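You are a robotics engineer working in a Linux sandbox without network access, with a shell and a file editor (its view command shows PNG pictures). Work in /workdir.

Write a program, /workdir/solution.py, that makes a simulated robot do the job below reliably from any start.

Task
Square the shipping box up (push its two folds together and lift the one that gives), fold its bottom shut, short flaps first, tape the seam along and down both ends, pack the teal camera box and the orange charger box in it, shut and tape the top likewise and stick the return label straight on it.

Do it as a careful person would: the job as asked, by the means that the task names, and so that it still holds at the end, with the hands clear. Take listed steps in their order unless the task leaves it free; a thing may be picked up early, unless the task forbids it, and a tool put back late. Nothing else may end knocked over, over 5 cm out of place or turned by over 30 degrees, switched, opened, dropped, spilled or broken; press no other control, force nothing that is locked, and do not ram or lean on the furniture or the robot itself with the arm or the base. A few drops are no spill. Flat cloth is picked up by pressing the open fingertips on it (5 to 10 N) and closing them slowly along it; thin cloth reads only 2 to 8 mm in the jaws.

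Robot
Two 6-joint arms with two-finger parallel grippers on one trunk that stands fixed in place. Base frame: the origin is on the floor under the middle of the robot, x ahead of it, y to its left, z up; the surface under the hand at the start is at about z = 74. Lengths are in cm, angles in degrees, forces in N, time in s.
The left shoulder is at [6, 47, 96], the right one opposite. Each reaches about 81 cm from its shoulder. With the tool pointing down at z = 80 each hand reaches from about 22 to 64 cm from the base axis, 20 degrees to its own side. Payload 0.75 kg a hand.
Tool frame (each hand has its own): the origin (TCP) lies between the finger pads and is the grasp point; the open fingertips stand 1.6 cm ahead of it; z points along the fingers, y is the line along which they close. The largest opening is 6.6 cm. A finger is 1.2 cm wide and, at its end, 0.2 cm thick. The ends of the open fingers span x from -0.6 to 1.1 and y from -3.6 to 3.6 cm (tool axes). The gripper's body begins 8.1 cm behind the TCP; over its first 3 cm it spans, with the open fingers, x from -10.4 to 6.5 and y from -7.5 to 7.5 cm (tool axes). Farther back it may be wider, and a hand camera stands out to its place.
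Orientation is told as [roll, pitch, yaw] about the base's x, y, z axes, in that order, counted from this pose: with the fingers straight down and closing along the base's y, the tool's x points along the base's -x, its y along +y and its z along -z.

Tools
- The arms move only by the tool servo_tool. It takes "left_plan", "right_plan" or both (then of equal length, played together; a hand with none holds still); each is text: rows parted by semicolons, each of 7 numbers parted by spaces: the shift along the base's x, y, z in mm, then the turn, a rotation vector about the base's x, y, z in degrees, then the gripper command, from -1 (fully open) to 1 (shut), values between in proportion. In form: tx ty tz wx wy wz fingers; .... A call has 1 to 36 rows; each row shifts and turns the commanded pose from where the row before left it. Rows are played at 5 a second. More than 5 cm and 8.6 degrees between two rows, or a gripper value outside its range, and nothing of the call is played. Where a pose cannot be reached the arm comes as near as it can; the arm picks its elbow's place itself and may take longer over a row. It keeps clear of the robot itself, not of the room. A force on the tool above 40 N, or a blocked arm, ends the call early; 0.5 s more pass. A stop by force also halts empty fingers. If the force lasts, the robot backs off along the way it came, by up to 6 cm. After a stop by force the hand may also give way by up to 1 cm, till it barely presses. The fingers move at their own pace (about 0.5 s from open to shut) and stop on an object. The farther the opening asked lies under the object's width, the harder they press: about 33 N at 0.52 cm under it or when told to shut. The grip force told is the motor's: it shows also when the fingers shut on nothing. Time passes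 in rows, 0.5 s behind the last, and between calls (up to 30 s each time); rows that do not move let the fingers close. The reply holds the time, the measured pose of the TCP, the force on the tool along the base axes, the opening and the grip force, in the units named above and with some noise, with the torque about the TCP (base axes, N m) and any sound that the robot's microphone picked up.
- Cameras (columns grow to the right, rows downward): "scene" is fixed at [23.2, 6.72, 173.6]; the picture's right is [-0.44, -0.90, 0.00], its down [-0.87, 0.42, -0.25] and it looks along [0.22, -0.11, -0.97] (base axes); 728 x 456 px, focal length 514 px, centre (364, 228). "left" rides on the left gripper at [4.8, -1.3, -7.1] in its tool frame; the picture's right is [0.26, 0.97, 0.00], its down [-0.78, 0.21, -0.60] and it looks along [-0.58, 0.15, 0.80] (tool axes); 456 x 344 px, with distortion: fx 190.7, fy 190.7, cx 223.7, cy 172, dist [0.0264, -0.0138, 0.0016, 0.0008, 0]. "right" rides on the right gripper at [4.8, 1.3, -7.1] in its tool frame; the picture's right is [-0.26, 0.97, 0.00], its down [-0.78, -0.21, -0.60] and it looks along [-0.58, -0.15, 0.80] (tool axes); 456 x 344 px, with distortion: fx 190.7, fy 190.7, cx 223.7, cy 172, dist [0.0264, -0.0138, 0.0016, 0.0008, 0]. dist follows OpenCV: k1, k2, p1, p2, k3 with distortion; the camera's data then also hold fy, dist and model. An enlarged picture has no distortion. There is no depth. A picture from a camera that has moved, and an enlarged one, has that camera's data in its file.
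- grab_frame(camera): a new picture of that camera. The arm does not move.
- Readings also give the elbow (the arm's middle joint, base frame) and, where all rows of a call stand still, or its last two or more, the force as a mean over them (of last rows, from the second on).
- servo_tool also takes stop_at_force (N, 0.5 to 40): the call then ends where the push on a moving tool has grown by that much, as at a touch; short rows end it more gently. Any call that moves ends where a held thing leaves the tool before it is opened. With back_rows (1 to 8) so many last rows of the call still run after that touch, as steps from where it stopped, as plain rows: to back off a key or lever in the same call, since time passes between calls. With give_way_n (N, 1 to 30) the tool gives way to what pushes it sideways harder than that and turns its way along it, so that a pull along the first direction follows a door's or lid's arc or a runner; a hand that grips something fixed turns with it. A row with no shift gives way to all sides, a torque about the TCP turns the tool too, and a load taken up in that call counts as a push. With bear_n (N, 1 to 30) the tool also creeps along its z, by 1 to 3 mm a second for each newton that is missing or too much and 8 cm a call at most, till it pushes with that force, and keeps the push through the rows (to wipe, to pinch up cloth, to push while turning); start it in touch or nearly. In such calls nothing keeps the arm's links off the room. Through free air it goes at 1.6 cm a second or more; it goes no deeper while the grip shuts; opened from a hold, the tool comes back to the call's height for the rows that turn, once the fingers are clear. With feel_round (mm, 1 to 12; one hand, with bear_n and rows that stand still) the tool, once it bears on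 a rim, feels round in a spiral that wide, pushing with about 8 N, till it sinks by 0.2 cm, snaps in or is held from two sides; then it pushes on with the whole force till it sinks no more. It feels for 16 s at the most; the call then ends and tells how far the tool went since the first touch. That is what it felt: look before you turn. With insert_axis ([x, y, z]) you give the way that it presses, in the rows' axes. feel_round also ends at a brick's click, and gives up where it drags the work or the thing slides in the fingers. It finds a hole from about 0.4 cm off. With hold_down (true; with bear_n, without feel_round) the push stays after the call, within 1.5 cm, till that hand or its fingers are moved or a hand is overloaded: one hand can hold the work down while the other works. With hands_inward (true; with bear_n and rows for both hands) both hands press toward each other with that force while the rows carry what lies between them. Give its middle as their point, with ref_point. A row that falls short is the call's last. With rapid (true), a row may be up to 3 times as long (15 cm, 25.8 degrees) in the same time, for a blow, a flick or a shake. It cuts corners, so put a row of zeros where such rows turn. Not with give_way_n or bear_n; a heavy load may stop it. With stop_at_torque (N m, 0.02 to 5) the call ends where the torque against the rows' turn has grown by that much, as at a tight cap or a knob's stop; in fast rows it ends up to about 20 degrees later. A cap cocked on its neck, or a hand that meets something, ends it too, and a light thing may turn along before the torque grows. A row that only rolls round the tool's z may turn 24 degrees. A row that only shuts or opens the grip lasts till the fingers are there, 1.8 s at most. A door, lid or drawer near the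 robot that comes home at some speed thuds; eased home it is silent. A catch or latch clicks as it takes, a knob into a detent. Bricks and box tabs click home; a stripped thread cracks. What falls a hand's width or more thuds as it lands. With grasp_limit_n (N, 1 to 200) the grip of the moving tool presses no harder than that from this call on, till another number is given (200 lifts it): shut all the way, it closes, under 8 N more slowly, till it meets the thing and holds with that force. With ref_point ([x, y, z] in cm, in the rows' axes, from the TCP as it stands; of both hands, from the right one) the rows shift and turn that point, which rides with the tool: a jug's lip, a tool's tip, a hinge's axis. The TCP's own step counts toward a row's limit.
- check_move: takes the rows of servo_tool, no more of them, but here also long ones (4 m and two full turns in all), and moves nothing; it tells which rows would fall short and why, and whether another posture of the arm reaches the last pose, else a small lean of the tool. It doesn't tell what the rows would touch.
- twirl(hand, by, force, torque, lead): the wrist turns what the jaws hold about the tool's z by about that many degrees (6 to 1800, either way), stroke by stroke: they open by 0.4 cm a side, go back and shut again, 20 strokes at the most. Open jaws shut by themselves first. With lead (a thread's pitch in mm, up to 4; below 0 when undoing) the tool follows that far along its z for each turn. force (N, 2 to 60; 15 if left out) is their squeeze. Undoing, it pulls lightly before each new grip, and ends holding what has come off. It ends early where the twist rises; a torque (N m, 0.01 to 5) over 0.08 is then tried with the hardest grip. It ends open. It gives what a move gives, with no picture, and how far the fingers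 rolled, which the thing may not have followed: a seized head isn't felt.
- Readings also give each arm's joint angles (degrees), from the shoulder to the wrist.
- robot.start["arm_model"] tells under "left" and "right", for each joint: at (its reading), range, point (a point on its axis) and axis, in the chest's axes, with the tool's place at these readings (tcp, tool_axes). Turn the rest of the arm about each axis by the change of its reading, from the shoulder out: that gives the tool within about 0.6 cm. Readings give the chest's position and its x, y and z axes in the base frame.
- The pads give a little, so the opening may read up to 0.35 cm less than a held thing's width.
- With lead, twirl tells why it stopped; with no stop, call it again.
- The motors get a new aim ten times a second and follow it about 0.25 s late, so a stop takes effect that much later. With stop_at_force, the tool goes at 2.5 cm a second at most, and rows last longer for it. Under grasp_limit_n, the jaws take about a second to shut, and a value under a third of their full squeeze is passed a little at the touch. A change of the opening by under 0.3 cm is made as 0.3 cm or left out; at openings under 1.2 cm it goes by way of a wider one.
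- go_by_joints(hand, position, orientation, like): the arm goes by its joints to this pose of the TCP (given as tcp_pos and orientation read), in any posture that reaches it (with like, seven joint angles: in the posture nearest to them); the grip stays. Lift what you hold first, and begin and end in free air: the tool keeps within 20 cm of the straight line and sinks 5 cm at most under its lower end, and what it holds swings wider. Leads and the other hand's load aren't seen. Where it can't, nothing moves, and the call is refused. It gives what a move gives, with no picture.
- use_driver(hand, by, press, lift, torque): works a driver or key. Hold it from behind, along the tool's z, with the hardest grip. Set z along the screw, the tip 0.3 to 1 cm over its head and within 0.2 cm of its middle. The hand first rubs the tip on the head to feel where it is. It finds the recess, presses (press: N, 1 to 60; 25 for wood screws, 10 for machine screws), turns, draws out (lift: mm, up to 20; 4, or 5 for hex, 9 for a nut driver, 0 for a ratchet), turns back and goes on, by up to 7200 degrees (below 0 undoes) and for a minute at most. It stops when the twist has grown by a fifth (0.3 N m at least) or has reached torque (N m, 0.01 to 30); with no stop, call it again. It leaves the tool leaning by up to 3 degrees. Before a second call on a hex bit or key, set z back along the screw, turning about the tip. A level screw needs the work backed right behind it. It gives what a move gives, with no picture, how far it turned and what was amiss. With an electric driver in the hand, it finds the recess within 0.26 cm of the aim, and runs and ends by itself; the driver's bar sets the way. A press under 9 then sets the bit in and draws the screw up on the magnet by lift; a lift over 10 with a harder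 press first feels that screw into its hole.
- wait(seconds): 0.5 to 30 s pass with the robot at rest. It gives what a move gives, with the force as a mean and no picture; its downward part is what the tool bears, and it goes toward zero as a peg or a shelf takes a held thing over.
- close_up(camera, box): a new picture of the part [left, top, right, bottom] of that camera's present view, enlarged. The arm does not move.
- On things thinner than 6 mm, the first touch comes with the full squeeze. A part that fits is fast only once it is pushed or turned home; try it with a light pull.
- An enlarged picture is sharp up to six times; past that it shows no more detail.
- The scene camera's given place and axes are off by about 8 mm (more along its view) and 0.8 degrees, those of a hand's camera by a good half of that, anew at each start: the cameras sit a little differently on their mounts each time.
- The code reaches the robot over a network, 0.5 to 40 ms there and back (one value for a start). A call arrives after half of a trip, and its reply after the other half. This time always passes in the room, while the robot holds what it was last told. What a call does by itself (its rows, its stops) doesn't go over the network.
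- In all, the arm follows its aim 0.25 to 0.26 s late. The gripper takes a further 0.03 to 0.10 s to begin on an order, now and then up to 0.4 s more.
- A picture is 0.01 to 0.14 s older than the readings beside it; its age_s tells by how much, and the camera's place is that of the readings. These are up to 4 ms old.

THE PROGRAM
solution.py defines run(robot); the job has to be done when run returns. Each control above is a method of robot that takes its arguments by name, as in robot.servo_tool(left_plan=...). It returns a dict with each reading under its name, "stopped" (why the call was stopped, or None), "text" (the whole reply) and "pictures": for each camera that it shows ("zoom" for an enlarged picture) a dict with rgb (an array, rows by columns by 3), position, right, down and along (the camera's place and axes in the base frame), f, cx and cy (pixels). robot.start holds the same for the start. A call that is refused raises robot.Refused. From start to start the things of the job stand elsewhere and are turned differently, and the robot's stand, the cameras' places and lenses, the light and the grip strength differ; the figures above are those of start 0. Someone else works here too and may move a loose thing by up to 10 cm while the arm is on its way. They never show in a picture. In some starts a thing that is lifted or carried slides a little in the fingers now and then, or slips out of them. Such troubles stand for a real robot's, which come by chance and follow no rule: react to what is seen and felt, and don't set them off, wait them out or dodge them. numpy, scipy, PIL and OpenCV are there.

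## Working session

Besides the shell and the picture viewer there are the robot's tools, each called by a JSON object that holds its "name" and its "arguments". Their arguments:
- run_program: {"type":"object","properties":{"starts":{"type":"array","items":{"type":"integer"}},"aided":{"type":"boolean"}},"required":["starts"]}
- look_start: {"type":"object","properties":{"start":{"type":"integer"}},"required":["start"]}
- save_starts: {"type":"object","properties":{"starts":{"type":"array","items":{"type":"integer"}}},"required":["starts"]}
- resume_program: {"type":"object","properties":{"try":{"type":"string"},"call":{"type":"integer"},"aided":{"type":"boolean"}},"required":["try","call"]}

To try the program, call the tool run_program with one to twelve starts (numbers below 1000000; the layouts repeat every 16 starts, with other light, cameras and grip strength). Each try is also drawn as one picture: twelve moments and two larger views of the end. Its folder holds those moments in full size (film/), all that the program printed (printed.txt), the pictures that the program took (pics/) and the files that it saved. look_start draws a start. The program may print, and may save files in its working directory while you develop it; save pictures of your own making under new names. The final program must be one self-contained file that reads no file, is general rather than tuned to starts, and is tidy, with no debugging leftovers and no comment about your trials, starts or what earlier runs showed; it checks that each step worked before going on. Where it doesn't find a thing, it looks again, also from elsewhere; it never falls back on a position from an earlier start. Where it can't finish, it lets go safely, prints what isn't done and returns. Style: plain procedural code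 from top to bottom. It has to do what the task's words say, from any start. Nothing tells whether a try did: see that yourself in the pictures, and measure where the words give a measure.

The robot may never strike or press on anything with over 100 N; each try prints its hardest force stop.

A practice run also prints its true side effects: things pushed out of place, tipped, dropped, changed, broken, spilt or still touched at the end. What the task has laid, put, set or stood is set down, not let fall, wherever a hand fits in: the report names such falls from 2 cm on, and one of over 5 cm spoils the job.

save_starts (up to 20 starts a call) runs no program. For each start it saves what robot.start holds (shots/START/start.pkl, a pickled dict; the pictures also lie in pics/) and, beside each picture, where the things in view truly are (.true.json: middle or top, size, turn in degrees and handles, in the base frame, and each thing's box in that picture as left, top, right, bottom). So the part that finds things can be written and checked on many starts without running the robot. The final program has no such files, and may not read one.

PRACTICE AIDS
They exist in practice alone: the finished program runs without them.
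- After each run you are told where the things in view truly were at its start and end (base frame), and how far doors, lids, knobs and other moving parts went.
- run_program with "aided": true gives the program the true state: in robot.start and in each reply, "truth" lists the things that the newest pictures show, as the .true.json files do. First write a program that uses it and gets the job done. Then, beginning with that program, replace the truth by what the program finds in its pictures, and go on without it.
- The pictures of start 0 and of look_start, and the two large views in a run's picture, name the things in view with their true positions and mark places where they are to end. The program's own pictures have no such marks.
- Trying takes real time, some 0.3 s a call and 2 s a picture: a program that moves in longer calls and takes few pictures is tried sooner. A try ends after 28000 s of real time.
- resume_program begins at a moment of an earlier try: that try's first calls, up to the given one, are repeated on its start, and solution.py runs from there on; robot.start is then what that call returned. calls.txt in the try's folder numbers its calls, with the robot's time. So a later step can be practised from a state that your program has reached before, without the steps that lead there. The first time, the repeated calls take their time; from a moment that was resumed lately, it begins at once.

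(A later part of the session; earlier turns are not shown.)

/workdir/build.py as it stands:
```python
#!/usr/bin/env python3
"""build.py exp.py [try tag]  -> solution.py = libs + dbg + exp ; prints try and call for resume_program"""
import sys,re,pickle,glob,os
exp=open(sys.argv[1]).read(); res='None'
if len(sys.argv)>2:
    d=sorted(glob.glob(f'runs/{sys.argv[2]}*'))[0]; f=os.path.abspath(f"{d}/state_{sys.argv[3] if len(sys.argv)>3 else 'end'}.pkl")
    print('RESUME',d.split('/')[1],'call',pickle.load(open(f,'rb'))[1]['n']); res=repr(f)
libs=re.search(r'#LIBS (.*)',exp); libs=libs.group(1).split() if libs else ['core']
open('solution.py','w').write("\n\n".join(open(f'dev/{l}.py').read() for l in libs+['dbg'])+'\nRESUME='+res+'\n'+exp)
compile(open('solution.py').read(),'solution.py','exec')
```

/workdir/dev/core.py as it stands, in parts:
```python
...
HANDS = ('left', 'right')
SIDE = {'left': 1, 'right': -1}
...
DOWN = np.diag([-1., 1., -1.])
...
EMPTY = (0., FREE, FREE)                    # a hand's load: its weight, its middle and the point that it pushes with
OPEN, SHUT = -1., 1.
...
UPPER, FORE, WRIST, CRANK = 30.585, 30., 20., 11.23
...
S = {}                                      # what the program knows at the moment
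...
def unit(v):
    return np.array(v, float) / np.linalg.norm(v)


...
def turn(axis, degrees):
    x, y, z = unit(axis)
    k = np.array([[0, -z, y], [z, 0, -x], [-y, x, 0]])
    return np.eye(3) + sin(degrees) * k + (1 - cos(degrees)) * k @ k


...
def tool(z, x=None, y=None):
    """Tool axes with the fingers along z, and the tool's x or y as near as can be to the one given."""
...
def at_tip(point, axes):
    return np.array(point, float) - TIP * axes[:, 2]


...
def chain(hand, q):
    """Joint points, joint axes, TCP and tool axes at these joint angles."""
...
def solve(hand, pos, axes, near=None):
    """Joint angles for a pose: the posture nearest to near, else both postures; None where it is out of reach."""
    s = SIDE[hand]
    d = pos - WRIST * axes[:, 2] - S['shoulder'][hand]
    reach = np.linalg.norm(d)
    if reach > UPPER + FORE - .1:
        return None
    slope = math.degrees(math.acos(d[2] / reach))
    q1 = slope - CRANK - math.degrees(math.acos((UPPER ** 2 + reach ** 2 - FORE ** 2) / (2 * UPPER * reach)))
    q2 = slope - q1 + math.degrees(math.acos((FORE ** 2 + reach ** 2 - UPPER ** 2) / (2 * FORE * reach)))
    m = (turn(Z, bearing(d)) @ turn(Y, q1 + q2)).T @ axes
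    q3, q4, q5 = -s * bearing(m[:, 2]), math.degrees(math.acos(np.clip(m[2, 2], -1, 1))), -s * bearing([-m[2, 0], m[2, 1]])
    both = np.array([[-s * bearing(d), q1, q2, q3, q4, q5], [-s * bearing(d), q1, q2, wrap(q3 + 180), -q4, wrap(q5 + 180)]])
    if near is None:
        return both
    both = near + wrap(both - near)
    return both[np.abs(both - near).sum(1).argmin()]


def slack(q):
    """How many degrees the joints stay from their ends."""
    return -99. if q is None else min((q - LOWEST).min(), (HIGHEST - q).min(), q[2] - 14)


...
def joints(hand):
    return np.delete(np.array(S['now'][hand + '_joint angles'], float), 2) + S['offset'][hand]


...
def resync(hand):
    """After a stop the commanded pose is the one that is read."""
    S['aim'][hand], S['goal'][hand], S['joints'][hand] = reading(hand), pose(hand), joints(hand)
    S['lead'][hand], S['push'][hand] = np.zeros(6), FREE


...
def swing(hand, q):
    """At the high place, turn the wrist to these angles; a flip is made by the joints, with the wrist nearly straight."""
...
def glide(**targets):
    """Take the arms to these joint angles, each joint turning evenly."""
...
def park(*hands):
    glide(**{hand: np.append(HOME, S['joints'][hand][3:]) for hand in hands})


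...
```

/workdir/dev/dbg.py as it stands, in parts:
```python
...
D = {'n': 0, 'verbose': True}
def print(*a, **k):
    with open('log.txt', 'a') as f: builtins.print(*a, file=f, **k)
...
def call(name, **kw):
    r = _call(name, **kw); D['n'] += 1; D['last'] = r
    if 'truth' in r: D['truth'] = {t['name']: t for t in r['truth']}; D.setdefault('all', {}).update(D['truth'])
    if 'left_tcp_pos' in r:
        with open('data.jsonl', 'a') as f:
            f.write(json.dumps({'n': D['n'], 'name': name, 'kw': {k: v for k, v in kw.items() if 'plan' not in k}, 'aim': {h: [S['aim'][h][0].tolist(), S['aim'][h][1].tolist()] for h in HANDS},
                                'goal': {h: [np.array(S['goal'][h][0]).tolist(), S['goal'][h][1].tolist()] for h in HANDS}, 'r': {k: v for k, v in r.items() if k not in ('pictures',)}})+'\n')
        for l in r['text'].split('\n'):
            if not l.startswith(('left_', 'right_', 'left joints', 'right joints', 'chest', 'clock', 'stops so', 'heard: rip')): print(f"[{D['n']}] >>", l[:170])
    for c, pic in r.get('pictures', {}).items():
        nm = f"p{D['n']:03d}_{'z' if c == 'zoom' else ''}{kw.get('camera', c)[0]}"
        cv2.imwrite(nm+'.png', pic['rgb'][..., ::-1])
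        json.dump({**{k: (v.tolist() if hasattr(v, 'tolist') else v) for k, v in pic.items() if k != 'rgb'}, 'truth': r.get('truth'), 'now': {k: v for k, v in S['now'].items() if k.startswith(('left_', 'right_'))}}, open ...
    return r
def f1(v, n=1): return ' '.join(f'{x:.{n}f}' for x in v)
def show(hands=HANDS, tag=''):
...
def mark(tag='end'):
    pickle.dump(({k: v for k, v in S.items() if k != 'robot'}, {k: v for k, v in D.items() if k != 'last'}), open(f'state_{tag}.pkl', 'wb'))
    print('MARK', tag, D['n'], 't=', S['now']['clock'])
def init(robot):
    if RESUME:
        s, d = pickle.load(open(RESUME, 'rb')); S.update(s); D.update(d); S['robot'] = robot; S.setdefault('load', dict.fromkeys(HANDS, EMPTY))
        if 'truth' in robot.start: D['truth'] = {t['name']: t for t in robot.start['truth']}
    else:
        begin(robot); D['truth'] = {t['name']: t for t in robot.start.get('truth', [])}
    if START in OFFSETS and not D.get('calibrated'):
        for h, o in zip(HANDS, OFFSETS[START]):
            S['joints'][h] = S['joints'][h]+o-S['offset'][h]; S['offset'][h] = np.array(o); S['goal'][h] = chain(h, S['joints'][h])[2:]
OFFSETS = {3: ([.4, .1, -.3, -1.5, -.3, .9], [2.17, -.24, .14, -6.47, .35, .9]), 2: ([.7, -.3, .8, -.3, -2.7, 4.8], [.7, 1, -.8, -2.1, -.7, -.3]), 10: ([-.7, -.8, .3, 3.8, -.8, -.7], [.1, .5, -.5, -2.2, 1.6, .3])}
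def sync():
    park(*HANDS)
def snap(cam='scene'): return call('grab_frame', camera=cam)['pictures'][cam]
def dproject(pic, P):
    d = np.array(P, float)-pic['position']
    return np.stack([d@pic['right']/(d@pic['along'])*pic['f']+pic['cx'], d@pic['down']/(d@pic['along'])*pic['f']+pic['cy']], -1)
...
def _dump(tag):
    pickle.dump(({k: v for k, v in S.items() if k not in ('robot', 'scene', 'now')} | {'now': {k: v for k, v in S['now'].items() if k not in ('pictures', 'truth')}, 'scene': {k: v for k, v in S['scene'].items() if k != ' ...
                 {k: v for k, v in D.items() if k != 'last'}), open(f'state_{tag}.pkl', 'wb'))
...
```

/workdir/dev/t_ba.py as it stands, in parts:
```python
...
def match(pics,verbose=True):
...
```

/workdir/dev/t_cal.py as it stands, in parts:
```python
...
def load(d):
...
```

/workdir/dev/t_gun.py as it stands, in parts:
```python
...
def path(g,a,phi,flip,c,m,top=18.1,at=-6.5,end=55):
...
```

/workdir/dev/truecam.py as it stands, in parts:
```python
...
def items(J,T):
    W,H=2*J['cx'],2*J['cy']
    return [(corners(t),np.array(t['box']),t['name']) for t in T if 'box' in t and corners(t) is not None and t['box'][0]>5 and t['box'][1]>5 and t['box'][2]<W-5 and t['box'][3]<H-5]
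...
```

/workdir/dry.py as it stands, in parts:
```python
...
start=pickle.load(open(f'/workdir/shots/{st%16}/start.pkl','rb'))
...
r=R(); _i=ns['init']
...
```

```bash
cd /workdir && cat dev/t_design2.py; cat dry.py; cat dev/e47.py; cat dev/e44.py | head -60; ls runs | tail -12; python3 - <<'E'
import pickle
s=pickle.load(open('shots/3/start.pkl','rb'))
print(s.keys()); 
for c,p in s['pictures'].items(): print(c,{k:(v.shape if k=='rgb' else v) for k,v in p.items()})
E
```

```text
import sys,itertools; sys.argv=['',6,0,int(sys.argv[1])]
src=open('/workdir/dev/t_design.py').read().split("C={h:cands")[0]; exec(src)
G=np.array([[-10.4,0,-10],[6.5,0,-8],[0,7.5,-8],[0,-7.5,-8],[0,0,-24],[0,3.6,1.6],[0,-3.6,1.6]])
def post(h,v):
    s=SIDE[h]; tip=np.array([v[0],s*v[1],v[2]],float); d=unit(L-tip); R=turn(d,s*v[3])@tool(d,y=Z)@turn(Y,12); p=at_tip(tip,R); b=solve(h,p,R)
    if b is None or np.linalg.norm(L-tip)<35 or d@[.81,0,-.59]<.52: return None
    q=b[0]; W=chain(h,q)[0][3]
    if slack(q)<15 or abs(q[4])<22 or q[2]>142 or q[2]<52 or W[0]<15 or abs(W[1])>(56 if s<0 else 61) or (p+G@R.T)[:,2].min()<90: return None
    return q
C=[]
while len(C)<500:
    v=(rng.integers(13,22)*2,rng.integers(0,23)*2,rng.integers(45,61)*2,rng.integers(-12,12)*15); qs=[post(h,v) for h in HANDS]
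    if qs[0] is not None and qs[1] is not None: C.append((v,qs,info('left',qs[0])+info('right',qs[1])))
cost=lambda I:np.sqrt(np.trace(np.linalg.solve(I,W))); pick=list(rng.integers(500,size=6))
for it in range(4):
    for i in range(6):
        I=I0+sum(C[j][2] for n,j in enumerate(pick) if n!=i); pick[i]=int(np.argmin([cost(I+c[2]) for c in C]))
print(cost(I0+sum(C[j][2] for j in pick)))
def pts(h,q): P,A,t,m=chain(h,q); return t+G@m.T
def leg(a,b):
    P=np.array([[pts(h,a[k]+(b[k]-a[k])*t) for k,h in enumerate(HANDS)] for t in np.linspace(0,1,9)])
    gap=np.linalg.norm(P[:,0,:,None]-P[:,1,None],axis=-1).min()
    return P[...,2].min(),P[...,0].max(),np.abs(P[...,1]).max(),gap,max(np.abs(a[k]-b[k]).max() for k in(0,1))
best=None; home=[np.r_[HOME,0,80,30]]*2
for o in itertools.permutations(pick):
    if sum(C[j][0][1] for j in o[:3])<sum(C[j][0][1] for j in o[3:]): continue
    if min(C[a][0][1]+C[b][0][1] for a,b in zip(o,o[::-1]))<24: continue
    seq=[home]+[(C[a][1][0],C[b][1][1]) for a,b in zip(o,o[::-1])]; seq.append([np.r_[HOME,q[3:]] for q in seq[-1]])
    R=np.array([leg(a,b) for a,b in zip(seq,seq[1:])]); sc=min(R[:,0].min()-88,0)*100+min(50-R[:,1].max(),0)*50+min(R[:,3].min()-14,0)*50-R[:,4].sum()
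    if best is None or sc>best[0]: best=(sc,o,R)
print(best[0],[tuple(map(int,C[j][0])) for j in best[1]]); R=best[2]; print(R[:,0].min(),R[:,1].max(),R[:,2].max(),R[:,3].min())
#!/usr/bin/env python3
"""dry.py START : kinematic dry run of solution.py (no physics)"""
import sys,os,pickle,json,copy,runpy,shutil,numpy as np
from scipy.spatial.transform import Rotation as Rot
st=int(sys.argv[1]); d=f'/tmp/dry_start{st}'; shutil.rmtree(d,ignore_errors=True); os.makedirs(d)
start=pickle.load(open(f'/workdir/shots/{st%16}/start.pkl','rb'))
T=json.load(open(f'/workdir/shots/{st%16}/pics/000_scene.true.json')); start['truth']=T if isinstance(T,list) else T['things']
os.chdir(d); ns={}; exec(compile(open('/workdir/solution.py').read(),'solution.py','exec'),ns)
S=ns['S']; H=('left','right')
G=np.array([[x,y,z] for x in(-10.4,0,6.5) for y in(-2,2) for z in(-8.1,-11.1)]+[[x,y,z] for x in(-2,2) for y in(-7.5,-4,4,7.5) for z in(-8.1,-11.1)]+[[0,0,-15],[0,0,-20],[0,0,-4],[0,0,0]])
class R:
    class Refused(Exception): pass
    def __init__(s): s.start=start; s.q=None; s.n=0; s.t=0; s.w={h:6.6 for h in H}; s.said=set()
    def setup(s):
        if s.q is None:
            s.q={h:np.delete(np.array(S['now'][h+'_joint angles'],float),2) for h in H}; s.p={h:copy.deepcopy(S['aim'][h]) for h in H}; s.n=ns['D']['n']
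        s.n+=1
    def warn(s,k,m):
        if (s.n,k) not in s.said: s.said.add((s.n,k)); ns['print'](f'  !![{s.n}]',k,m)
    def pts(s,h):
        P,_,t,m=ns['chain'](h,s.q[h]); return t+G@m.T, np.linspace(P[2],P[3],7)
    def chk(s,h):
        g,f=s.pts(h); g2,f2=s.pts('left' if h=='right' else 'right')
        if g[:-2,2].min()<74.8: s.warn(h+' table',round(g[:-2,2].min(),1))
        a=np.vstack([g,f])
        _,_,t,m=ns['chain'](h,s.q[h]); low=min((t+m@[0,k*s.w[h]/2,1.6])[2] for k in(1,-1))
        if low<73.6: s.warn(h+' tips',round(low,1))
        if ((a[:,0]<17)&(a[:,2]<85)).any(): s.warn(h+' body','')
        dd=np.linalg.norm(a[:,None]-np.vstack([g2,f2])[None],axis=-1).min()
        if dd<4: s.warn(h+' other arm',round(dd,1))
    def reply(s,text=''):
        r={'clock':s.t,'heard':'rip','stopped':None,'text':text,'truth':start['truth']}
        for h in H:
            _,_,p,m=ns['chain'](h,s.q[h]); F=np.zeros(3)
            r.update({h+'_tcp_pos':p.tolist(),h+'_orientation':Rot.from_matrix(m@ns['DOWN']).as_euler('xyz',degrees=True).tolist(),h+'_contact_force':F.tolist(),h+'_mean force':F.tolist(),h+'_wrist_torque':[0,0,0],h+'_width':s.w[h],h+'_grasp_force':0,h+'_joint angles':np.insert(s.q[h],2,0).tolist()})
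        return r
    def servo_tool(s,**k):
        s.setup(); rows={h:np.array([[float(x) for x in r.split()] for r in k[h+'_plan'].split(';')]) for h in H if h+'_plan' in k}
        for i in range(len(list(rows.values())[0])):
            s.t+=.2
            for h,r in rows.items():
                p,m=s.p[h]; s.p[h]=(p+r[i,:3]/10,Rot.from_rotvec(r[i,3:6],degrees=True).as_matrix()@m); s.w[h]=3.3*(1-r[i,6])
                q=ns['solve'](h,*s.p[h],s.q[h])
                if ns['slack'](q)<0: s.warn(h+' LIMIT',(i,None if q is None else q.round()))
                if q is not None:
                    if np.abs(q-s.q[h]).max()>35: s.warn(h+' fast',(i,q.round()))
                    s.q[h]=q
                s.chk(h)
        s.t+=.5; return s.reply()
    def go_by_joints(s,hand,position,orientation,like):
        s.setup(); m=Rot.from_euler('xyz',orientation,degrees=True).as_matrix()@ns['DOWN']; s.p[hand]=(np.array(position),m)
        q0=s.q[hand]; q=ns['solve'](hand,np.array(position),m,np.delete(np.array(like),2))
        if ns['slack'](q)<0: s.warn(hand+' LIMIT',q)
        for a in np.linspace(0,1,12): s.q[hand]=q0+(q-q0)*a; s.chk(hand)
        s.t+=2; return s.reply()
    def wait(s,seconds): s.setup(); s.t+=seconds; return s.reply()
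    def grab_frame(s,camera): s.setup(); return {'text':'','stopped':None,'pictures':{camera:start['pictures'][camera]}}
    def close_up(s,camera,box): s.setup(); return {'text':'','stopped':None,'pictures':{'zoom':start['pictures'][camera]}}
    def check_move(s,**k): s.setup(); return {'text':''}
ns['_touch']=lambda h,way=-ns['Z'],reach=4,step=.25: (ns['shift'](h,way*1.2),S['goal'][h][0])[1]
if ns['RESUME']: start['truth']=list(pickle.load(open(ns['RESUME'],'rb'))[1]['truth'].values())
if 'see_lying' in ns:
    ns['see_lying']=lambda:(np.array([43,-2,74.]),-ns['heading'](-84),np.cross(-ns['heading'](-84),ns['Z'])); SS=eval(os.environ.get('SS','[(42,-11,174)]')); ns['see_standing']=lambda:(lambda x,y,h:(np.array([x,y,74.]),ns['heading'](h),ns['heading'](h-90)))(*(SS.pop(0) if len(SS)>1 else SS[-1]))
r=R(); _i=ns['init']
def init2(rb): _i(rb); r.setup(); r.n-=1
ns['init']=init2; ns['run'](r)
L=open('log.txt').read().split('\n'); print('\n'.join(l[:200] for l in L if len(sys.argv)>2 or not l.startswith(('[','  touch')))); print('dry t=',round(r.t))
#LIBS core
def exp(robot):
    D['calibrated']=True; init(robot); D['strict']=False
    park(*HANDS); snap()
    t=truth().get('shipping box leaflet'); L=np.array(t['centre']) if t else np.array([72,-10,87.]); zoom('scene',L-3*Z,24)
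    rng=np.random.default_rng(START)
    for h in HANDS:
        s=SIDE[h]; n=0
        while n<14:
            tip=np.array([rng.uniform(28,48),s*rng.uniform(-5,58),rng.uniform(88,112)])
            d=unit(L-tip); R=turn(d,rng.uniform(-180,180))@tool(d,y=Z)@turn(Y,12)
            p=at_tip(tip,R); both=solve(h,p,R)
            if both is None or np.linalg.norm(L-tip)<33: continue
            q=both[rng.integers(2)]; W=chain(h,q)[0][3]
            if slack(q)<12 or abs(q[4])<12 or q[2]>150 or W[0]<15 or min((p+R@k)[2] for k in([-10.4,0,-10],[6.5,0,-8],[0,7.5,-8],[0,-7.5,-8],[0,0,-24]))<87: continue
            n+=1
            park(h); swing(h,q); glide(**{h:q}); call('wait',seconds=.5)
            zoom(h,L,21); p,R=pose(h); zoom('scene',p-2*R[:,2],9)
        park(h)
    snap('left'); snap('right'); mark('end')
#LIBS core stub steps
def exp(robot):
    init(robot)
    snap(); T=truth(); print(T['return label']); print([ (k,v) for k,v in T.items() if 'goal' in str(v).lower()])
    g=np.array(T['return label']['centre']); a=heading(T['return label']['yaw']); b=np.cross(Z,a)
    zoom('scene',g,10); zoom('scene',np.array([72,-20,80]),9)
    h='left'
    for eye,t in ((g-16*b+13*a+3*Z,g-4*b),(g-24*b-1*Z,g-5*b)):
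        p,R=look_pose(h,eye,t); print(h,posture(h,[(p,R)]))
        if posture(h,[(p,R)])[1]<0: continue
        ready(**{h:[(p+8*Z,R),(p,R)]}); go(h,p,R,OPEN); zoom(h,t,7); park(h)
096_start3
097_start3
098_start3
099_start3
100_start3
101_start3
102_start3
103_start3
104_start3
105_start3
107_start3
107_start9
dict_keys(['stopped', 'text', 'clock', 'left_tcp_pos', 'left_orientation', 'left_contact_force', 'left_wrist_torque', 'left_width', 'left_grasp_force', 'left_joint angles', 'left_elbow', 'right_tcp_pos', 'right_orientation', 'right_contact_force', 'right_wrist_torque', 'right_width', 'right_grasp_force', 'right_joint angles', 'right_elbow', 'chest position', 'chest axes', 'pictures', 'arm_model'])
scene {'position': array([ 22.09,   6.64, 177.86]), 'right': array([ 0.1003, -0.995 ,  0.    ]), 'down': array([-0.9595, -0.0967, -0.2644]), 'along': array([ 0.2631,  0.0265, -0.9644]), 'f': 425.2, 'cx': 364.0, 'cy': 228.0, 'age_s': 0.076, 'rgb': (456, 728, 3)}
right {'position': array([ 30.28,  -2.11, 107.85]), 'right': array([ 0.2504,  0.968 , -0.0145]), 'down': array([ 0.7838, -0.1939,  0.5899]), 'along': array([ 0.5683, -0.1591, -0.8074]), 'f': 190.7, 'cx': 223.7, 'cy': 172.0, 'fy': 190.7, 'dist': array([ 0.0264, -0.0138,  0.0016,  0.0008,  0.    ]), 'model': 'radial', 'age_s': 0.018, 'rgb': (344, 456, 3)}
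left {'position': array([ 30.35,  21.31, 114.51]), 'right': array([-0.2533,  0.9673,  0.0137]), 'down': array([0.7828, 0.1966, 0.5905]), 'along': array([ 0.5685,  0.1603, -0.8069]), 'f': 190.7, 'cx': 223.7, 'cy': 172.0, 'fy': 190.7, 'dist': array([ 0.0264, -0.0138,  0.0016,  0.0008,  0.    ]), 'model': 'radial', 'age_s': 0.043, 'rgb': (344, 456, 3)}
```

View /workdir/start0/pics/000_scene.png

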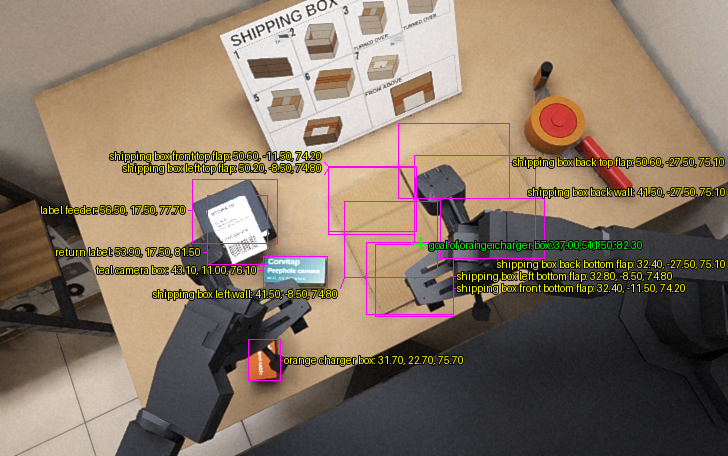

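```bash
cd /workdir && python3 - <<'E'
import cv2,glob,json
for f in sorted(glob.glob('runs/107_start3/p*_z*.png'))[:4]:
    J=json.load(open(f[:-4]+'.json')); print(f,cv2.imread(f).shape,{k:v for k,v in J.items() if k in('f','cx','cy','age_s')}, bool(J['truth']))
E
head -5 runs/107_start3/calls.txt | cut -c1-200; cat dev/sub.py; cat l; cat m; grep -n "close_up" runs/107_start3/calls.txt | head -3; grep -c close_up runs/107_start3/data.jsonl; cat shots/3/pics/000_scene.true.json | python3 -c "
import json,sys
for t in json.load(sys.stdin): print({k:v for k,v in t.items() if k!='box'})" | cut -c1-260
```

```text
runs/107_start3/p003_zs.png (456, 728, 3) {'f': 979.2, 'cx': 161.3, 'cy': 433.0, 'age_s': 0.054} True
runs/107_start3/p007_zl.png (347, 456, 3) {'f': 623.1, 'cx': 253.0, 'cy': 449.6, 'age_s': 0.032} True
runs/107_start3/p008_zs.png (456, 728, 3) {'f': 1919.6, 'cx': 1526.6, 'cy': 81.3, 'age_s': 0.049} True
runs/107_start3/p015_zl.png (347, 456, 3) {'f': 339.7, 'cx': 242.0, 'cy': 309.7, 'age_s': 0.028} True
1 2.8 s servo_tool
2 2.8 s grab_frame
3 2.9 s close_up
4 7.0 s servo_tool
5 10.0 s servo_tool
import re,sys
def sub(path,new):
    s=open(path).read()
    for f in re.findall(r'^def .*?(?=^def |\Z)',new,re.S|re.M):
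        name=re.match(r'def (\w+)',f).group(1)
        m=re.search(r'^def '+name+r'\(.*?(?=^def |^# ---|\Z)',s,re.S|re.M)
        s=s[:m.start()]+f.strip('\n')+'\n\n\n'+s[m.end():] if m else s.rstrip('\n')+'\n\n\n'+f.strip('\n')+'\n'
    open(path,'w').write(s.rstrip('\n')+'\n')
sub('/workdir/dev/'+sys.argv[1]+'.py',sys.stdin.read())
#!/bin/bash
for d in /workdir/runs/$1*; do echo "== $(basename $d)"; cut -c1-${2:-200} $d/log.txt | tail -n +${3:-1}; tail -12 $d/printed.txt; done
#!/bin/bash
# m RUN cols scale [pattern]  -> pics/m.png
rm -f /workdir/pics/m.png; d=$(ls -d /workdir/runs/$1* | head -1); python3 /workdir/mont.py /workdir/pics/m.png $2 $3 $(ls $d/${4:-p[0-9]*}.png)
3:3 2.9 s close_up
7:7 11.0 s close_up
8:8 11.1 s close_up
0Traceback (most recent call last):
  File "<string>", line 3, in <module>
    for t in json.load(sys.stdin): print({k:v for k,v in t.items() if k!='box'})
                                                         ^^^^^^^
AttributeError: 'str' object has no attribute 'items'
```

```bash
cd /workdir && cat shots/3/pics/000_scene.true.json | python3 -c "
import json,sys
for t in json.load(sys.stdin)['things']: print({k:v for k,v in t.items() if k!='box'})" | cut -c1-300
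cat > dev/vision.py <<'E'
LEAFLET = np.array([72., -12., 87.])        # the back of the table, where the leaflet stands
FACING = np.array([-.81, 0, .59])
VIEWS = ((40, 12, 118, -165), (34, 44, 114, 75), (42, 42, 112, -105), (42, 0, 104, 30), (38, 8, 96, -150), (38, 16, 96, 0))


# ---------------------------------------------------------------- cameras

def turned(vector):
    return Rotation.from_rotvec(vector, degrees=True).as_matrix()


def camera_of(picture):
    return np.array(picture['position'], float), np.column_stack([picture['right'], picture['down'], picture['along']])


def placed(shot, offset, mount):
    """A camera's true place and axes, given the errors of its arm's joint readings and of its mount."""
    eye, axes = shot['told']
    eye, axes = eye + axes @ mount[:3], axes @ turned(mount[3:])
    if shot['camera'] == 'scene':
        return eye, axes
    true, read = (chain(shot['camera'], shot['read'] + error)[2:] for error in (offset, 0))
    m = true[1] @ read[1].T
    return true[0] + m @ (eye - read[0]), m @ axes


def project(shot, points):
    """The pixels and the depths of these points."""
    d = (points - shot['eye']) @ shot['axes']
    return d[..., :2] / np.maximum(d[..., 2:], 1.) * shot['f'] + shot['middle'], d[..., 2]


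def rays(shot, pixels):
    return np.column_stack([(pixels - shot['middle']) / shot['f'], np.ones(len(pixels))]) @ shot['axes'].T


def as_shot(camera, picture, told):
    shot = dict(camera=camera, told=told, rgb=picture['rgb'], f=picture['f'], middle=np.array([picture['cx'], picture['cy']]) - .5)
    if camera in HANDS:
        shot['read'] = joints(camera) - S['offset'][camera]
    shot['eye'], shot['axes'] = placed(shot, S['offset'].get(camera), S['mount'][camera])
    return shot


def look(camera, point, radius):
    """An enlarged picture of what lies within radius of this point; None where the camera doesn't face it."""
    whole = S['cameras'][camera]
    eye, axes = camera_of(whole)
    if camera in HANDS:
        (pos, m), (first_pos, first_m) = reading(camera), reading(camera, S['first'])
        eye, axes = pos + m @ first_m.T @ (eye - first_pos), m @ first_m.T @ axes
    pixel, depth = project(as_shot(camera, whole, (eye, axes)), point)
    size = np.array(whole['rgb'].shape[1::-1])
    if depth < 5 or (pixel < 0).any() or (pixel > size).any():
        return None
    half = size * np.clip(radius * whole['f'] / depth / size[1], 1 / 12, .5)
    pixel = np.clip(pixel, half, size - half)
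    picture = call('close_up', camera=camera, box=[int(k) for k in np.round([*(pixel - half), *(pixel + half)])])['pictures']['zoom']
    return as_shot(camera, picture, camera_of(picture))


def aimed(way, roll):
    """Tool axes that put what lies this way into the part of the hand's picture that is clear of the fingers."""
    return turn(way, roll) @ tool(way, y=Z) @ turn(Y, 12)


def peer(hand, point):
    """From the high place, turn a hand's camera toward this point."""
    park(hand)
    wrist = chain(hand, S['joints'][hand])[0][3]
    choices = [q for roll in range(0, 360, 20) for axes in [aimed(point - wrist, roll)]
               for q in solve(hand, wrist + WRIST * axes[:, 2], axes) if slack(q) > 8]
    swing(hand, min(choices, key=lambda q: np.abs(q - S['joints'][hand]).sum() + 200 * (q[4] * S['joints'][hand][4] < 0)))
    call('wait', seconds=.5)


# ---------------------------------------------------------------- calibration

def on_leaflet(shot, size=(880, 640), scale=10):
    """The picture in grey, the picture as if taken square to the leaflet, and the mapping from the second to the first."""
    across = unit(np.cross(Z, FACING))
    down = np.cross(across, FACING)
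    lens = np.array([[shot['f'], 0, shot['middle'][0]], [0, shot['f'], shot['middle'][1]], [0, 0, 1]])
    corner = LEAFLET - (across * size[0] + down * size[1]) / 2 / scale
    mapping = lens @ shot['axes'].T @ np.column_stack([across / scale, down / scale, corner - shot['eye']])
    grey = cv2.cvtColor(shot['rgb'], cv2.COLOR_RGB2GRAY)
    return grey, cv2.warpPerspective(grey, mapping, size, flags=cv2.INTER_CUBIC | cv2.WARP_INVERSE_MAP), mapping


def detail(grey):
    smooth = cv2.GaussianBlur(grey.astype(np.float32), (0, 0), 1)
    fine = smooth - cv2.GaussianBlur(smooth, (0, 0), 6)
    return np.clip(128 + 50 * fine / np.sqrt(cv2.GaussianBlur(fine * fine, (0, 0), 10) + 20), 0, 255).astype(np.uint8)


def match_leaflet(shots):
    """Find the same points of the leaflet in the pictures: gives the best picture and (other, its pixels, the other's)."""
    greys, flats, mappings = zip(*map(on_leaflet, shots))
    features = [cv2.SIFT_create(1500).detectAndCompute(flat, None) for flat in flats]

    def pair(i, j):
        if i == j or min(len(features[i][0]), len(features[j][0])) < 20:
            return None, []
        good = [a for a, b in cv2.BFMatcher().knnMatch(features[i][1], features[j][1], 2) if a.distance < .8 * b.distance]
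        if len(good) < 20:
            return None, []
        here = np.float32([features[i][0][k.queryIdx].pt for k in good])
        mapping, fits = cv2.findHomography(here, np.float32([features[j][0][k.trainIdx].pt for k in good]), cv2.RANSAC, 2.5)
        return mapping, here[fits[:, 0] > 0]
    richest = sorted((i for i, shot in enumerate(shots) if shot['camera'] in HANDS), key=lambda i: -len(features[i][0]))[:4]
    pairs = {i: [pair(i, j) for j in range(len(shots))] for i in richest}
    best = max(pairs, key=lambda i: sum(len(points) ** .5 for _, points in pairs[i]))
    sharp, matches = detail(flats[best]), []
    for j, (mapping, points) in enumerate(pairs[best]):
        if len(points) < 20:
            continue
        mapping = mappings[j] @ mapping
        inside = cv2.fillConvexPoly(np.zeros_like(sharp), cv2.convexHull(points.astype(np.int32)), 1)
        corners = cv2.goodFeaturesToTrack(sharp, 300, .05, 10, mask=inside, blockSize=7)
        if corners is None or len(corners) < 30:
            continue
        for _ in range(2):
            other = detail(cv2.warpPerspective(greys[j], mapping, sharp.shape[::-1], flags=cv2.INTER_CUBIC | cv2.WARP_INVERSE_MAP))
            moved = cv2.calcOpticalFlowPyrLK(sharp, other, corners, None, winSize=(21, 21), maxLevel=1)[0]
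            change, fits = cv2.findHomography(corners, moved, cv2.RANSAC, .8)
            mapping = mapping if change is None else mapping @ change
        kept = corners[fits[:, 0] > 0]
        if len(kept) >= max(30, .4 * len(corners)):
            kept = kept[np.linspace(0, len(kept) - 1, 30).astype(int)]
            matches.append((shots[j], *(cv2.perspectiveTransform(kept, m)[:, 0].astype(float) for m in (mappings[best], mapping))))
    return shots[best], matches


def adjust(first, matches):
    """The errors of the joints' zero points and of the cameras' mounts that make the pictures agree.

    Gives them, with the points seen on the leaflet and the misfit in pixels."""
    shots, cameras = [first] + [match[0] for match in matches], (*HANDS, 'scene')
    spread = np.array([[1.5, 1, 1, 4, 4, 4]] * 2 + [[.3, .3, .3, .4, .4, .4]] * 2 + [[.6, .6, 1, .6, .6, .6], [20, 1, 1, 1, 1, 1]]
                      + [[.08, .08, .08, .15, .15, .2]] * len(shots))

    def misfits(scaled):
        errors = scaled.reshape(-1, 6) * spread
        seen = []
        for shot, play in zip(shots, errors[6:]):
            k = cameras.index(shot['camera'])
            eye, axes = placed(shot, errors[k] + play, errors[2 + k])
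            seen.append(dict(shot, eye=eye, axes=axes))
        shift, swing_, tilt = errors[5, :3]
        normal = FACING + swing_ * Y + tilt * np.cross(Y, FACING)
        ways = rays(seen[0], np.concatenate([match[1] for match in matches]))
        points = seen[0]['eye'] + ways * ((LEAFLET + shift * X - seen[0]['eye']) @ normal / (ways @ normal))[:, None]
        return np.array([project(shot, part)[0] - match[2] for shot, part, match in zip(seen[1:], np.split(points, len(matches)), matches)]), points
    scaled = optimize.least_squares(lambda k: np.append(k, misfits(k)[0] / .15), np.zeros(spread.size), method='lm', xtol=1e-4, ftol=1e-4).x
    errors, (misfit, points) = scaled.reshape(-1, 6) * spread, misfits(scaled)
    return dict(zip(HANDS, errors[:2])), dict(zip(cameras, errors[2:5])), points, misfit.std()


def calibrate():
    """Look at the leaflet from many postures, and learn from that where the hands and the cameras truly are."""
    def facing(hand, x, y, z, roll):
        tip = np.array([x, SIDE[hand] * y, z])
        axes = aimed(LEAFLET - tip, SIDE[hand] * roll)
        return solve(hand, at_tip(tip, axes), axes)[0]
    park(*HANDS)
    shots = [look('scene', LEAFLET, 27)]
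    for views in (VIEWS, VIEWS[::-1]):
        for k, (left, right) in enumerate(zip(views, views[::-1])):
            glide(left=facing('left', *left), right=facing('right', *right))
            call('wait', seconds=.5)
            shots += [look(camera, LEAFLET, 27) for camera in (*HANDS, 'scene')[:3 if views != VIEWS and k % 2 else 2]]
        park(*HANDS)
        first, matches = match_leaflet([shot for shot in shots if shot])
        cameras = [first['camera']] + [match[0]['camera'] for match in matches]
        print('matched', ''.join(c[0] for c in cameras))
        if 'scene' in cameras and min(map(cameras.count, HANDS)) >= 5:
            offsets, mounts, points, misfit = adjust(first, matches)
            print('misfit %.2f' % misfit, *offsets.values(), *mounts.values(), points.min(0), points.max(0))
            if misfit < .6:
                S['offset'], S['mount'], S['leaflet'] = offsets, mounts, points
                for hand in HANDS:
                    S['joints'][hand] = S['joints'][hand] + offsets[hand]
                    S['goal'][hand] = chain(hand, S['joints'][hand])[2:]
                return True
    return False
E
python3 dev/sub.py core <<'E'
def reading(hand, reply=None):
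    """The TCP and the tool axes as they are read."""
    reply = reply or S['now']
    return (np.array(reply[hand + '_tcp_pos'], float),
            Rotation.from_euler('xyz', reply[hand + '_orientation'], degrees=True).as_matrix() @ DOWN)

def begin(robot):
    start = robot.start
    S.update(robot=robot, now=start, aim={}, goal={}, joints={}, lead={}, push={}, grip=dict.fromkeys(HANDS, OPEN))
    S['first'] = {name: value for name, value in start.items() if name.startswith(HANDS)}
    S['shoulder'] = {hand: np.array(start['chest position']) + start['arm_model'][hand]['point'][1] for hand in HANDS}
    S['offset'] = dict.fromkeys(HANDS, np.zeros(6))
    S['load'] = dict.fromkeys(HANDS, EMPTY)
    S['cameras'] = start['pictures']
    S['mount'] = dict.fromkeys(S['cameras'], np.zeros(6))
    for hand in HANDS:
        resync(hand)
E
sed -i 's/    if reach > UPPER + FORE - .1:/    if not 5 < reach < UPPER + FORE - .1:/' dev/core.py
python3 - <<'E'
s=open('/workdir/dev/dbg.py').read()
a=s.index("    for c, pic in r.get('pictures'"); b=s.index("    return r\ndef f1")
s=s[:a]+"""    if name == 'grab_frame': cv2.imwrite(f"p{D['n']:03d}_{kw['camera'][0]}.png", r['pictures'][kw['camera']]['rgb'][..., ::-1])
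"""+s[b:]
s=s.replace("def f1(v, n=1)","""if 'look' in globals():
    _look = look
    def look(camera, point, radius):
        shot = _look(camera, point, radius)
        if shot:
            nm = f"p{D['n']:03d}_z{camera[0]}"; cv2.imwrite(nm+'.png', shot['rgb'][..., ::-1])
            pickle.dump(({k: v for k, v in shot.items() if k != 'rgb'}, dict(truth=D.get('truth'), all=D.get('all'), tag=D.get('tag'), point=point, joints={h: joints(h) for h in HANDS}, width={h: S['now'][h+'_width'] for h in HANDS}, shoulder=S['shoulder'])), open(nm+'.pkl', 'wb'))
        return shot
def f1(v, n=1)""")
a=s.index("    if START in OFFSETS and"); b=s.index("def sync():")
s=s[:a]+s[b:]
a=s.index("def dproject("); b=s.index("import re\n")
s=s[:a]+s[b:]
s=s.replace("if k not in ('robot', 'scene', 'now')} | {'now': {k: v for k, v in S['now'].items() if k not in ('pictures', 'truth')}, 'scene': {k: v for k, v in S['scene'].items() if k != 'rgb'}}","if k not in ('robot', 'cameras', 'now')} | {'now': {k: v for k, v in S['now'].items() if k not in ('pictures', 'truth')}}")
s=s.replace("S.setdefault('load', dict.fromkeys(HANDS, EMPTY))","S['cameras'] = pickle.load(open(D['cameras'], 'rb'))")
s=s.replace("begin(robot); D['truth'] =","begin(robot); D['cameras'] = os.path.abspath('cameras.pkl'); pickle.dump(S['cameras'], open('cameras.pkl', 'wb')); D['truth'] =")
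s=s.replace("{k: v for k, v in S.items() if k != 'robot'}","{k: v for k, v in S.items() if k not in ('robot', 'cameras')}")
open('/workdir/dev/dbg.py','w').write(s)
E
cat > dev/e48.py <<'E'
#LIBS core vision
def exp(robot):
    init(robot); D['strict']=False; D['tag']='cal'
    t=time.time(); print(calibrate(), time.time()-t); mark('cal')
    D['tag']='start'
    snap()
    look('scene',np.array([43,-10,74.]),28); look('scene',np.array([45,20,77.]),28); look('scene',np.array([48,-48,77.]),24)
    peer('left',np.array([45,18,76.])); peer('right',np.array([46,-12,74.]))
    look('left',np.array([45,18,76.]),26); look('right',np.array([46,-12,74.]),28)
    peer('right',np.array([48,-48,77.]))
    look('right',np.array([48,-48,77.]),24); mark('end')
E
python3 build.py dev/e48.py && python3 dry.py 3 v | tail -20
```

```text
{'name': 'shipping box', 'centre': [41.5, 0.0, 74.2], 'size': [22.0, 10.1, 0.4], 'yaw': -70.0, 'tilt': 0, 'foot_top_z': [74.0, 74.3]}
{'name': 'teal camera box', 'centre': [47.2, 26.9, 76.1], 'size': [11.5, 5.0, 4.2], 'yaw': -158.0, 'tilt': 0, 'foot_top_z': [74.0, 78.2]}
{'name': 'shipping box inside', 'top': [37.3, -1.5, 82.3], 'size': [20.8, 14.8], 'yaw': -70.0}
{'name': 'orange charger box', 'centre': [33.0, 24.6, 75.7], 'size': [9.0, 5.0, 3.4], 'yaw': 14.0, 'tilt': 0, 'foot_top_z': [74.0, 77.4]}
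{'name': 'return label', 'centre': [61.4, 30.5, 81.5], 'size': [7.6, 11.4, 0.0], 'yaw': -112.0, 'tilt': 0, 'foot_top_z': [81.4, 81.6]}
{'name': 'shipping box left bottom flap', 'centre': [32.3, -0.1, 74.8], 'handles': [[30.1, -3.6, 74.9]], 'moves': 'turns', 'axis': [0.34, -0.94, 0.03], 'pivot': [36.1, 1.2, 74.8], 'now': 0.0, 'shut_open': [90.0, 0.0]}
{'name': 'shipping box front bottom flap', 'centre': [32.9, -3.1, 74.2], 'handles': [[28.7, -0.8, 74.2]], 'moves': 'turns', 'axis': [-0.34, 0.94, 0.0], 'pivot': [36.7, -1.7, 74.2], 'now': 0.0, 'shut_open': [90.0, 0.0]}
{'name': 'shipping box left wall', 'centre': [40.5, 2.8, 74.8], 'moves': 'turns', 'axis': [-0.94, -0.34, 0.0], 'pivot': [43.2, -4.7, 74.9], 'now': 2.0, 'shut_open': [90.0, 0.0]}
{'name': 'shipping box back bottom flap', 'centre': [38.3, -18.2, 75.1], 'handles': [[36.4, -22.6, 75.1]], 'moves': 'turns', 'axis': [0.34, -0.94, 0.0], 'pivot': [42.1, -16.8, 75.1], 'now': 0.0, 'shut_open': [90.0, 0.0]}
{'name': 'shipping box back wall', 'centre': [46.9, -15.1, 75.1], 'moves': 'turns', 'axis': [-0.94, -0.34, 0.0], 'pivot': [50.6, -25.4, 74.9], 'now': 178.0, 'shut_open': [90.0, 0.0]}
{'name': 'shipping box left top flap', 'centre': [48.7, 5.8, 74.8], 'handles': [[51.8, 6.8, 74.8]], 'moves': 'turns', 'axis': [-0.34, 0.94, -0.03], 'pivot': [44.9, 4.4, 74.8], 'now': 0.0, 'shut_open': [90.0, 0.0]}
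{'name': 'shipping box front top flap', 'centre': [50.1, 3.0, 74.2], 'handles': [[53.1, 4.1, 74.2]], 'moves': 'turns', 'axis': [0.34, -0.94, 0.0], 'pivot': [46.3, 1.7, 74.2], 'now': 0.0, 'shut_open': [90.0, 0.0]}
{'name': 'shipping box back top flap', 'centre': [55.5, -12.0, 75.1], 'handles': [[58.5, -10.9, 75.1]], 'moves': 'turns', 'axis': [-0.34, 0.94, 0.0], 'pivot': [51.7, -13.4, 75.1], 'now': 0.0, 'shut_open': [90.0, 0.0]}
{'name': 'label feeder', 'centre': [63.8, 29.5, 77.7], 'size': [12.0, 11.8, 7.5], 'yaw': -112.0, 'tilt': 0, 'foot_top_z': [74.0, 81.5]}
[43] >> 
[47] >> 
[48] >> 
[51] >> 
[52] >> 
[56] >> 
matched rsrrrrrrrsrrsrrs
False 5.703418016433716
MARK cal 56 t= 87.8000000000006
[61] >> 
[62] >> 
[63] >> 
[64] >> 
[65] >> 
[66] >> 
[69] >> 
[70] >> 
MARK end 71 t= 99.30000000000068

dry t= 99
```

```bash
cd /workdir && sed -i "s/if not l.startswith(('left_'/if l and not l.startswith(('left_'/" dev/dbg.py && python3 build.py dev/e48.py
```

```text
(no output)
```

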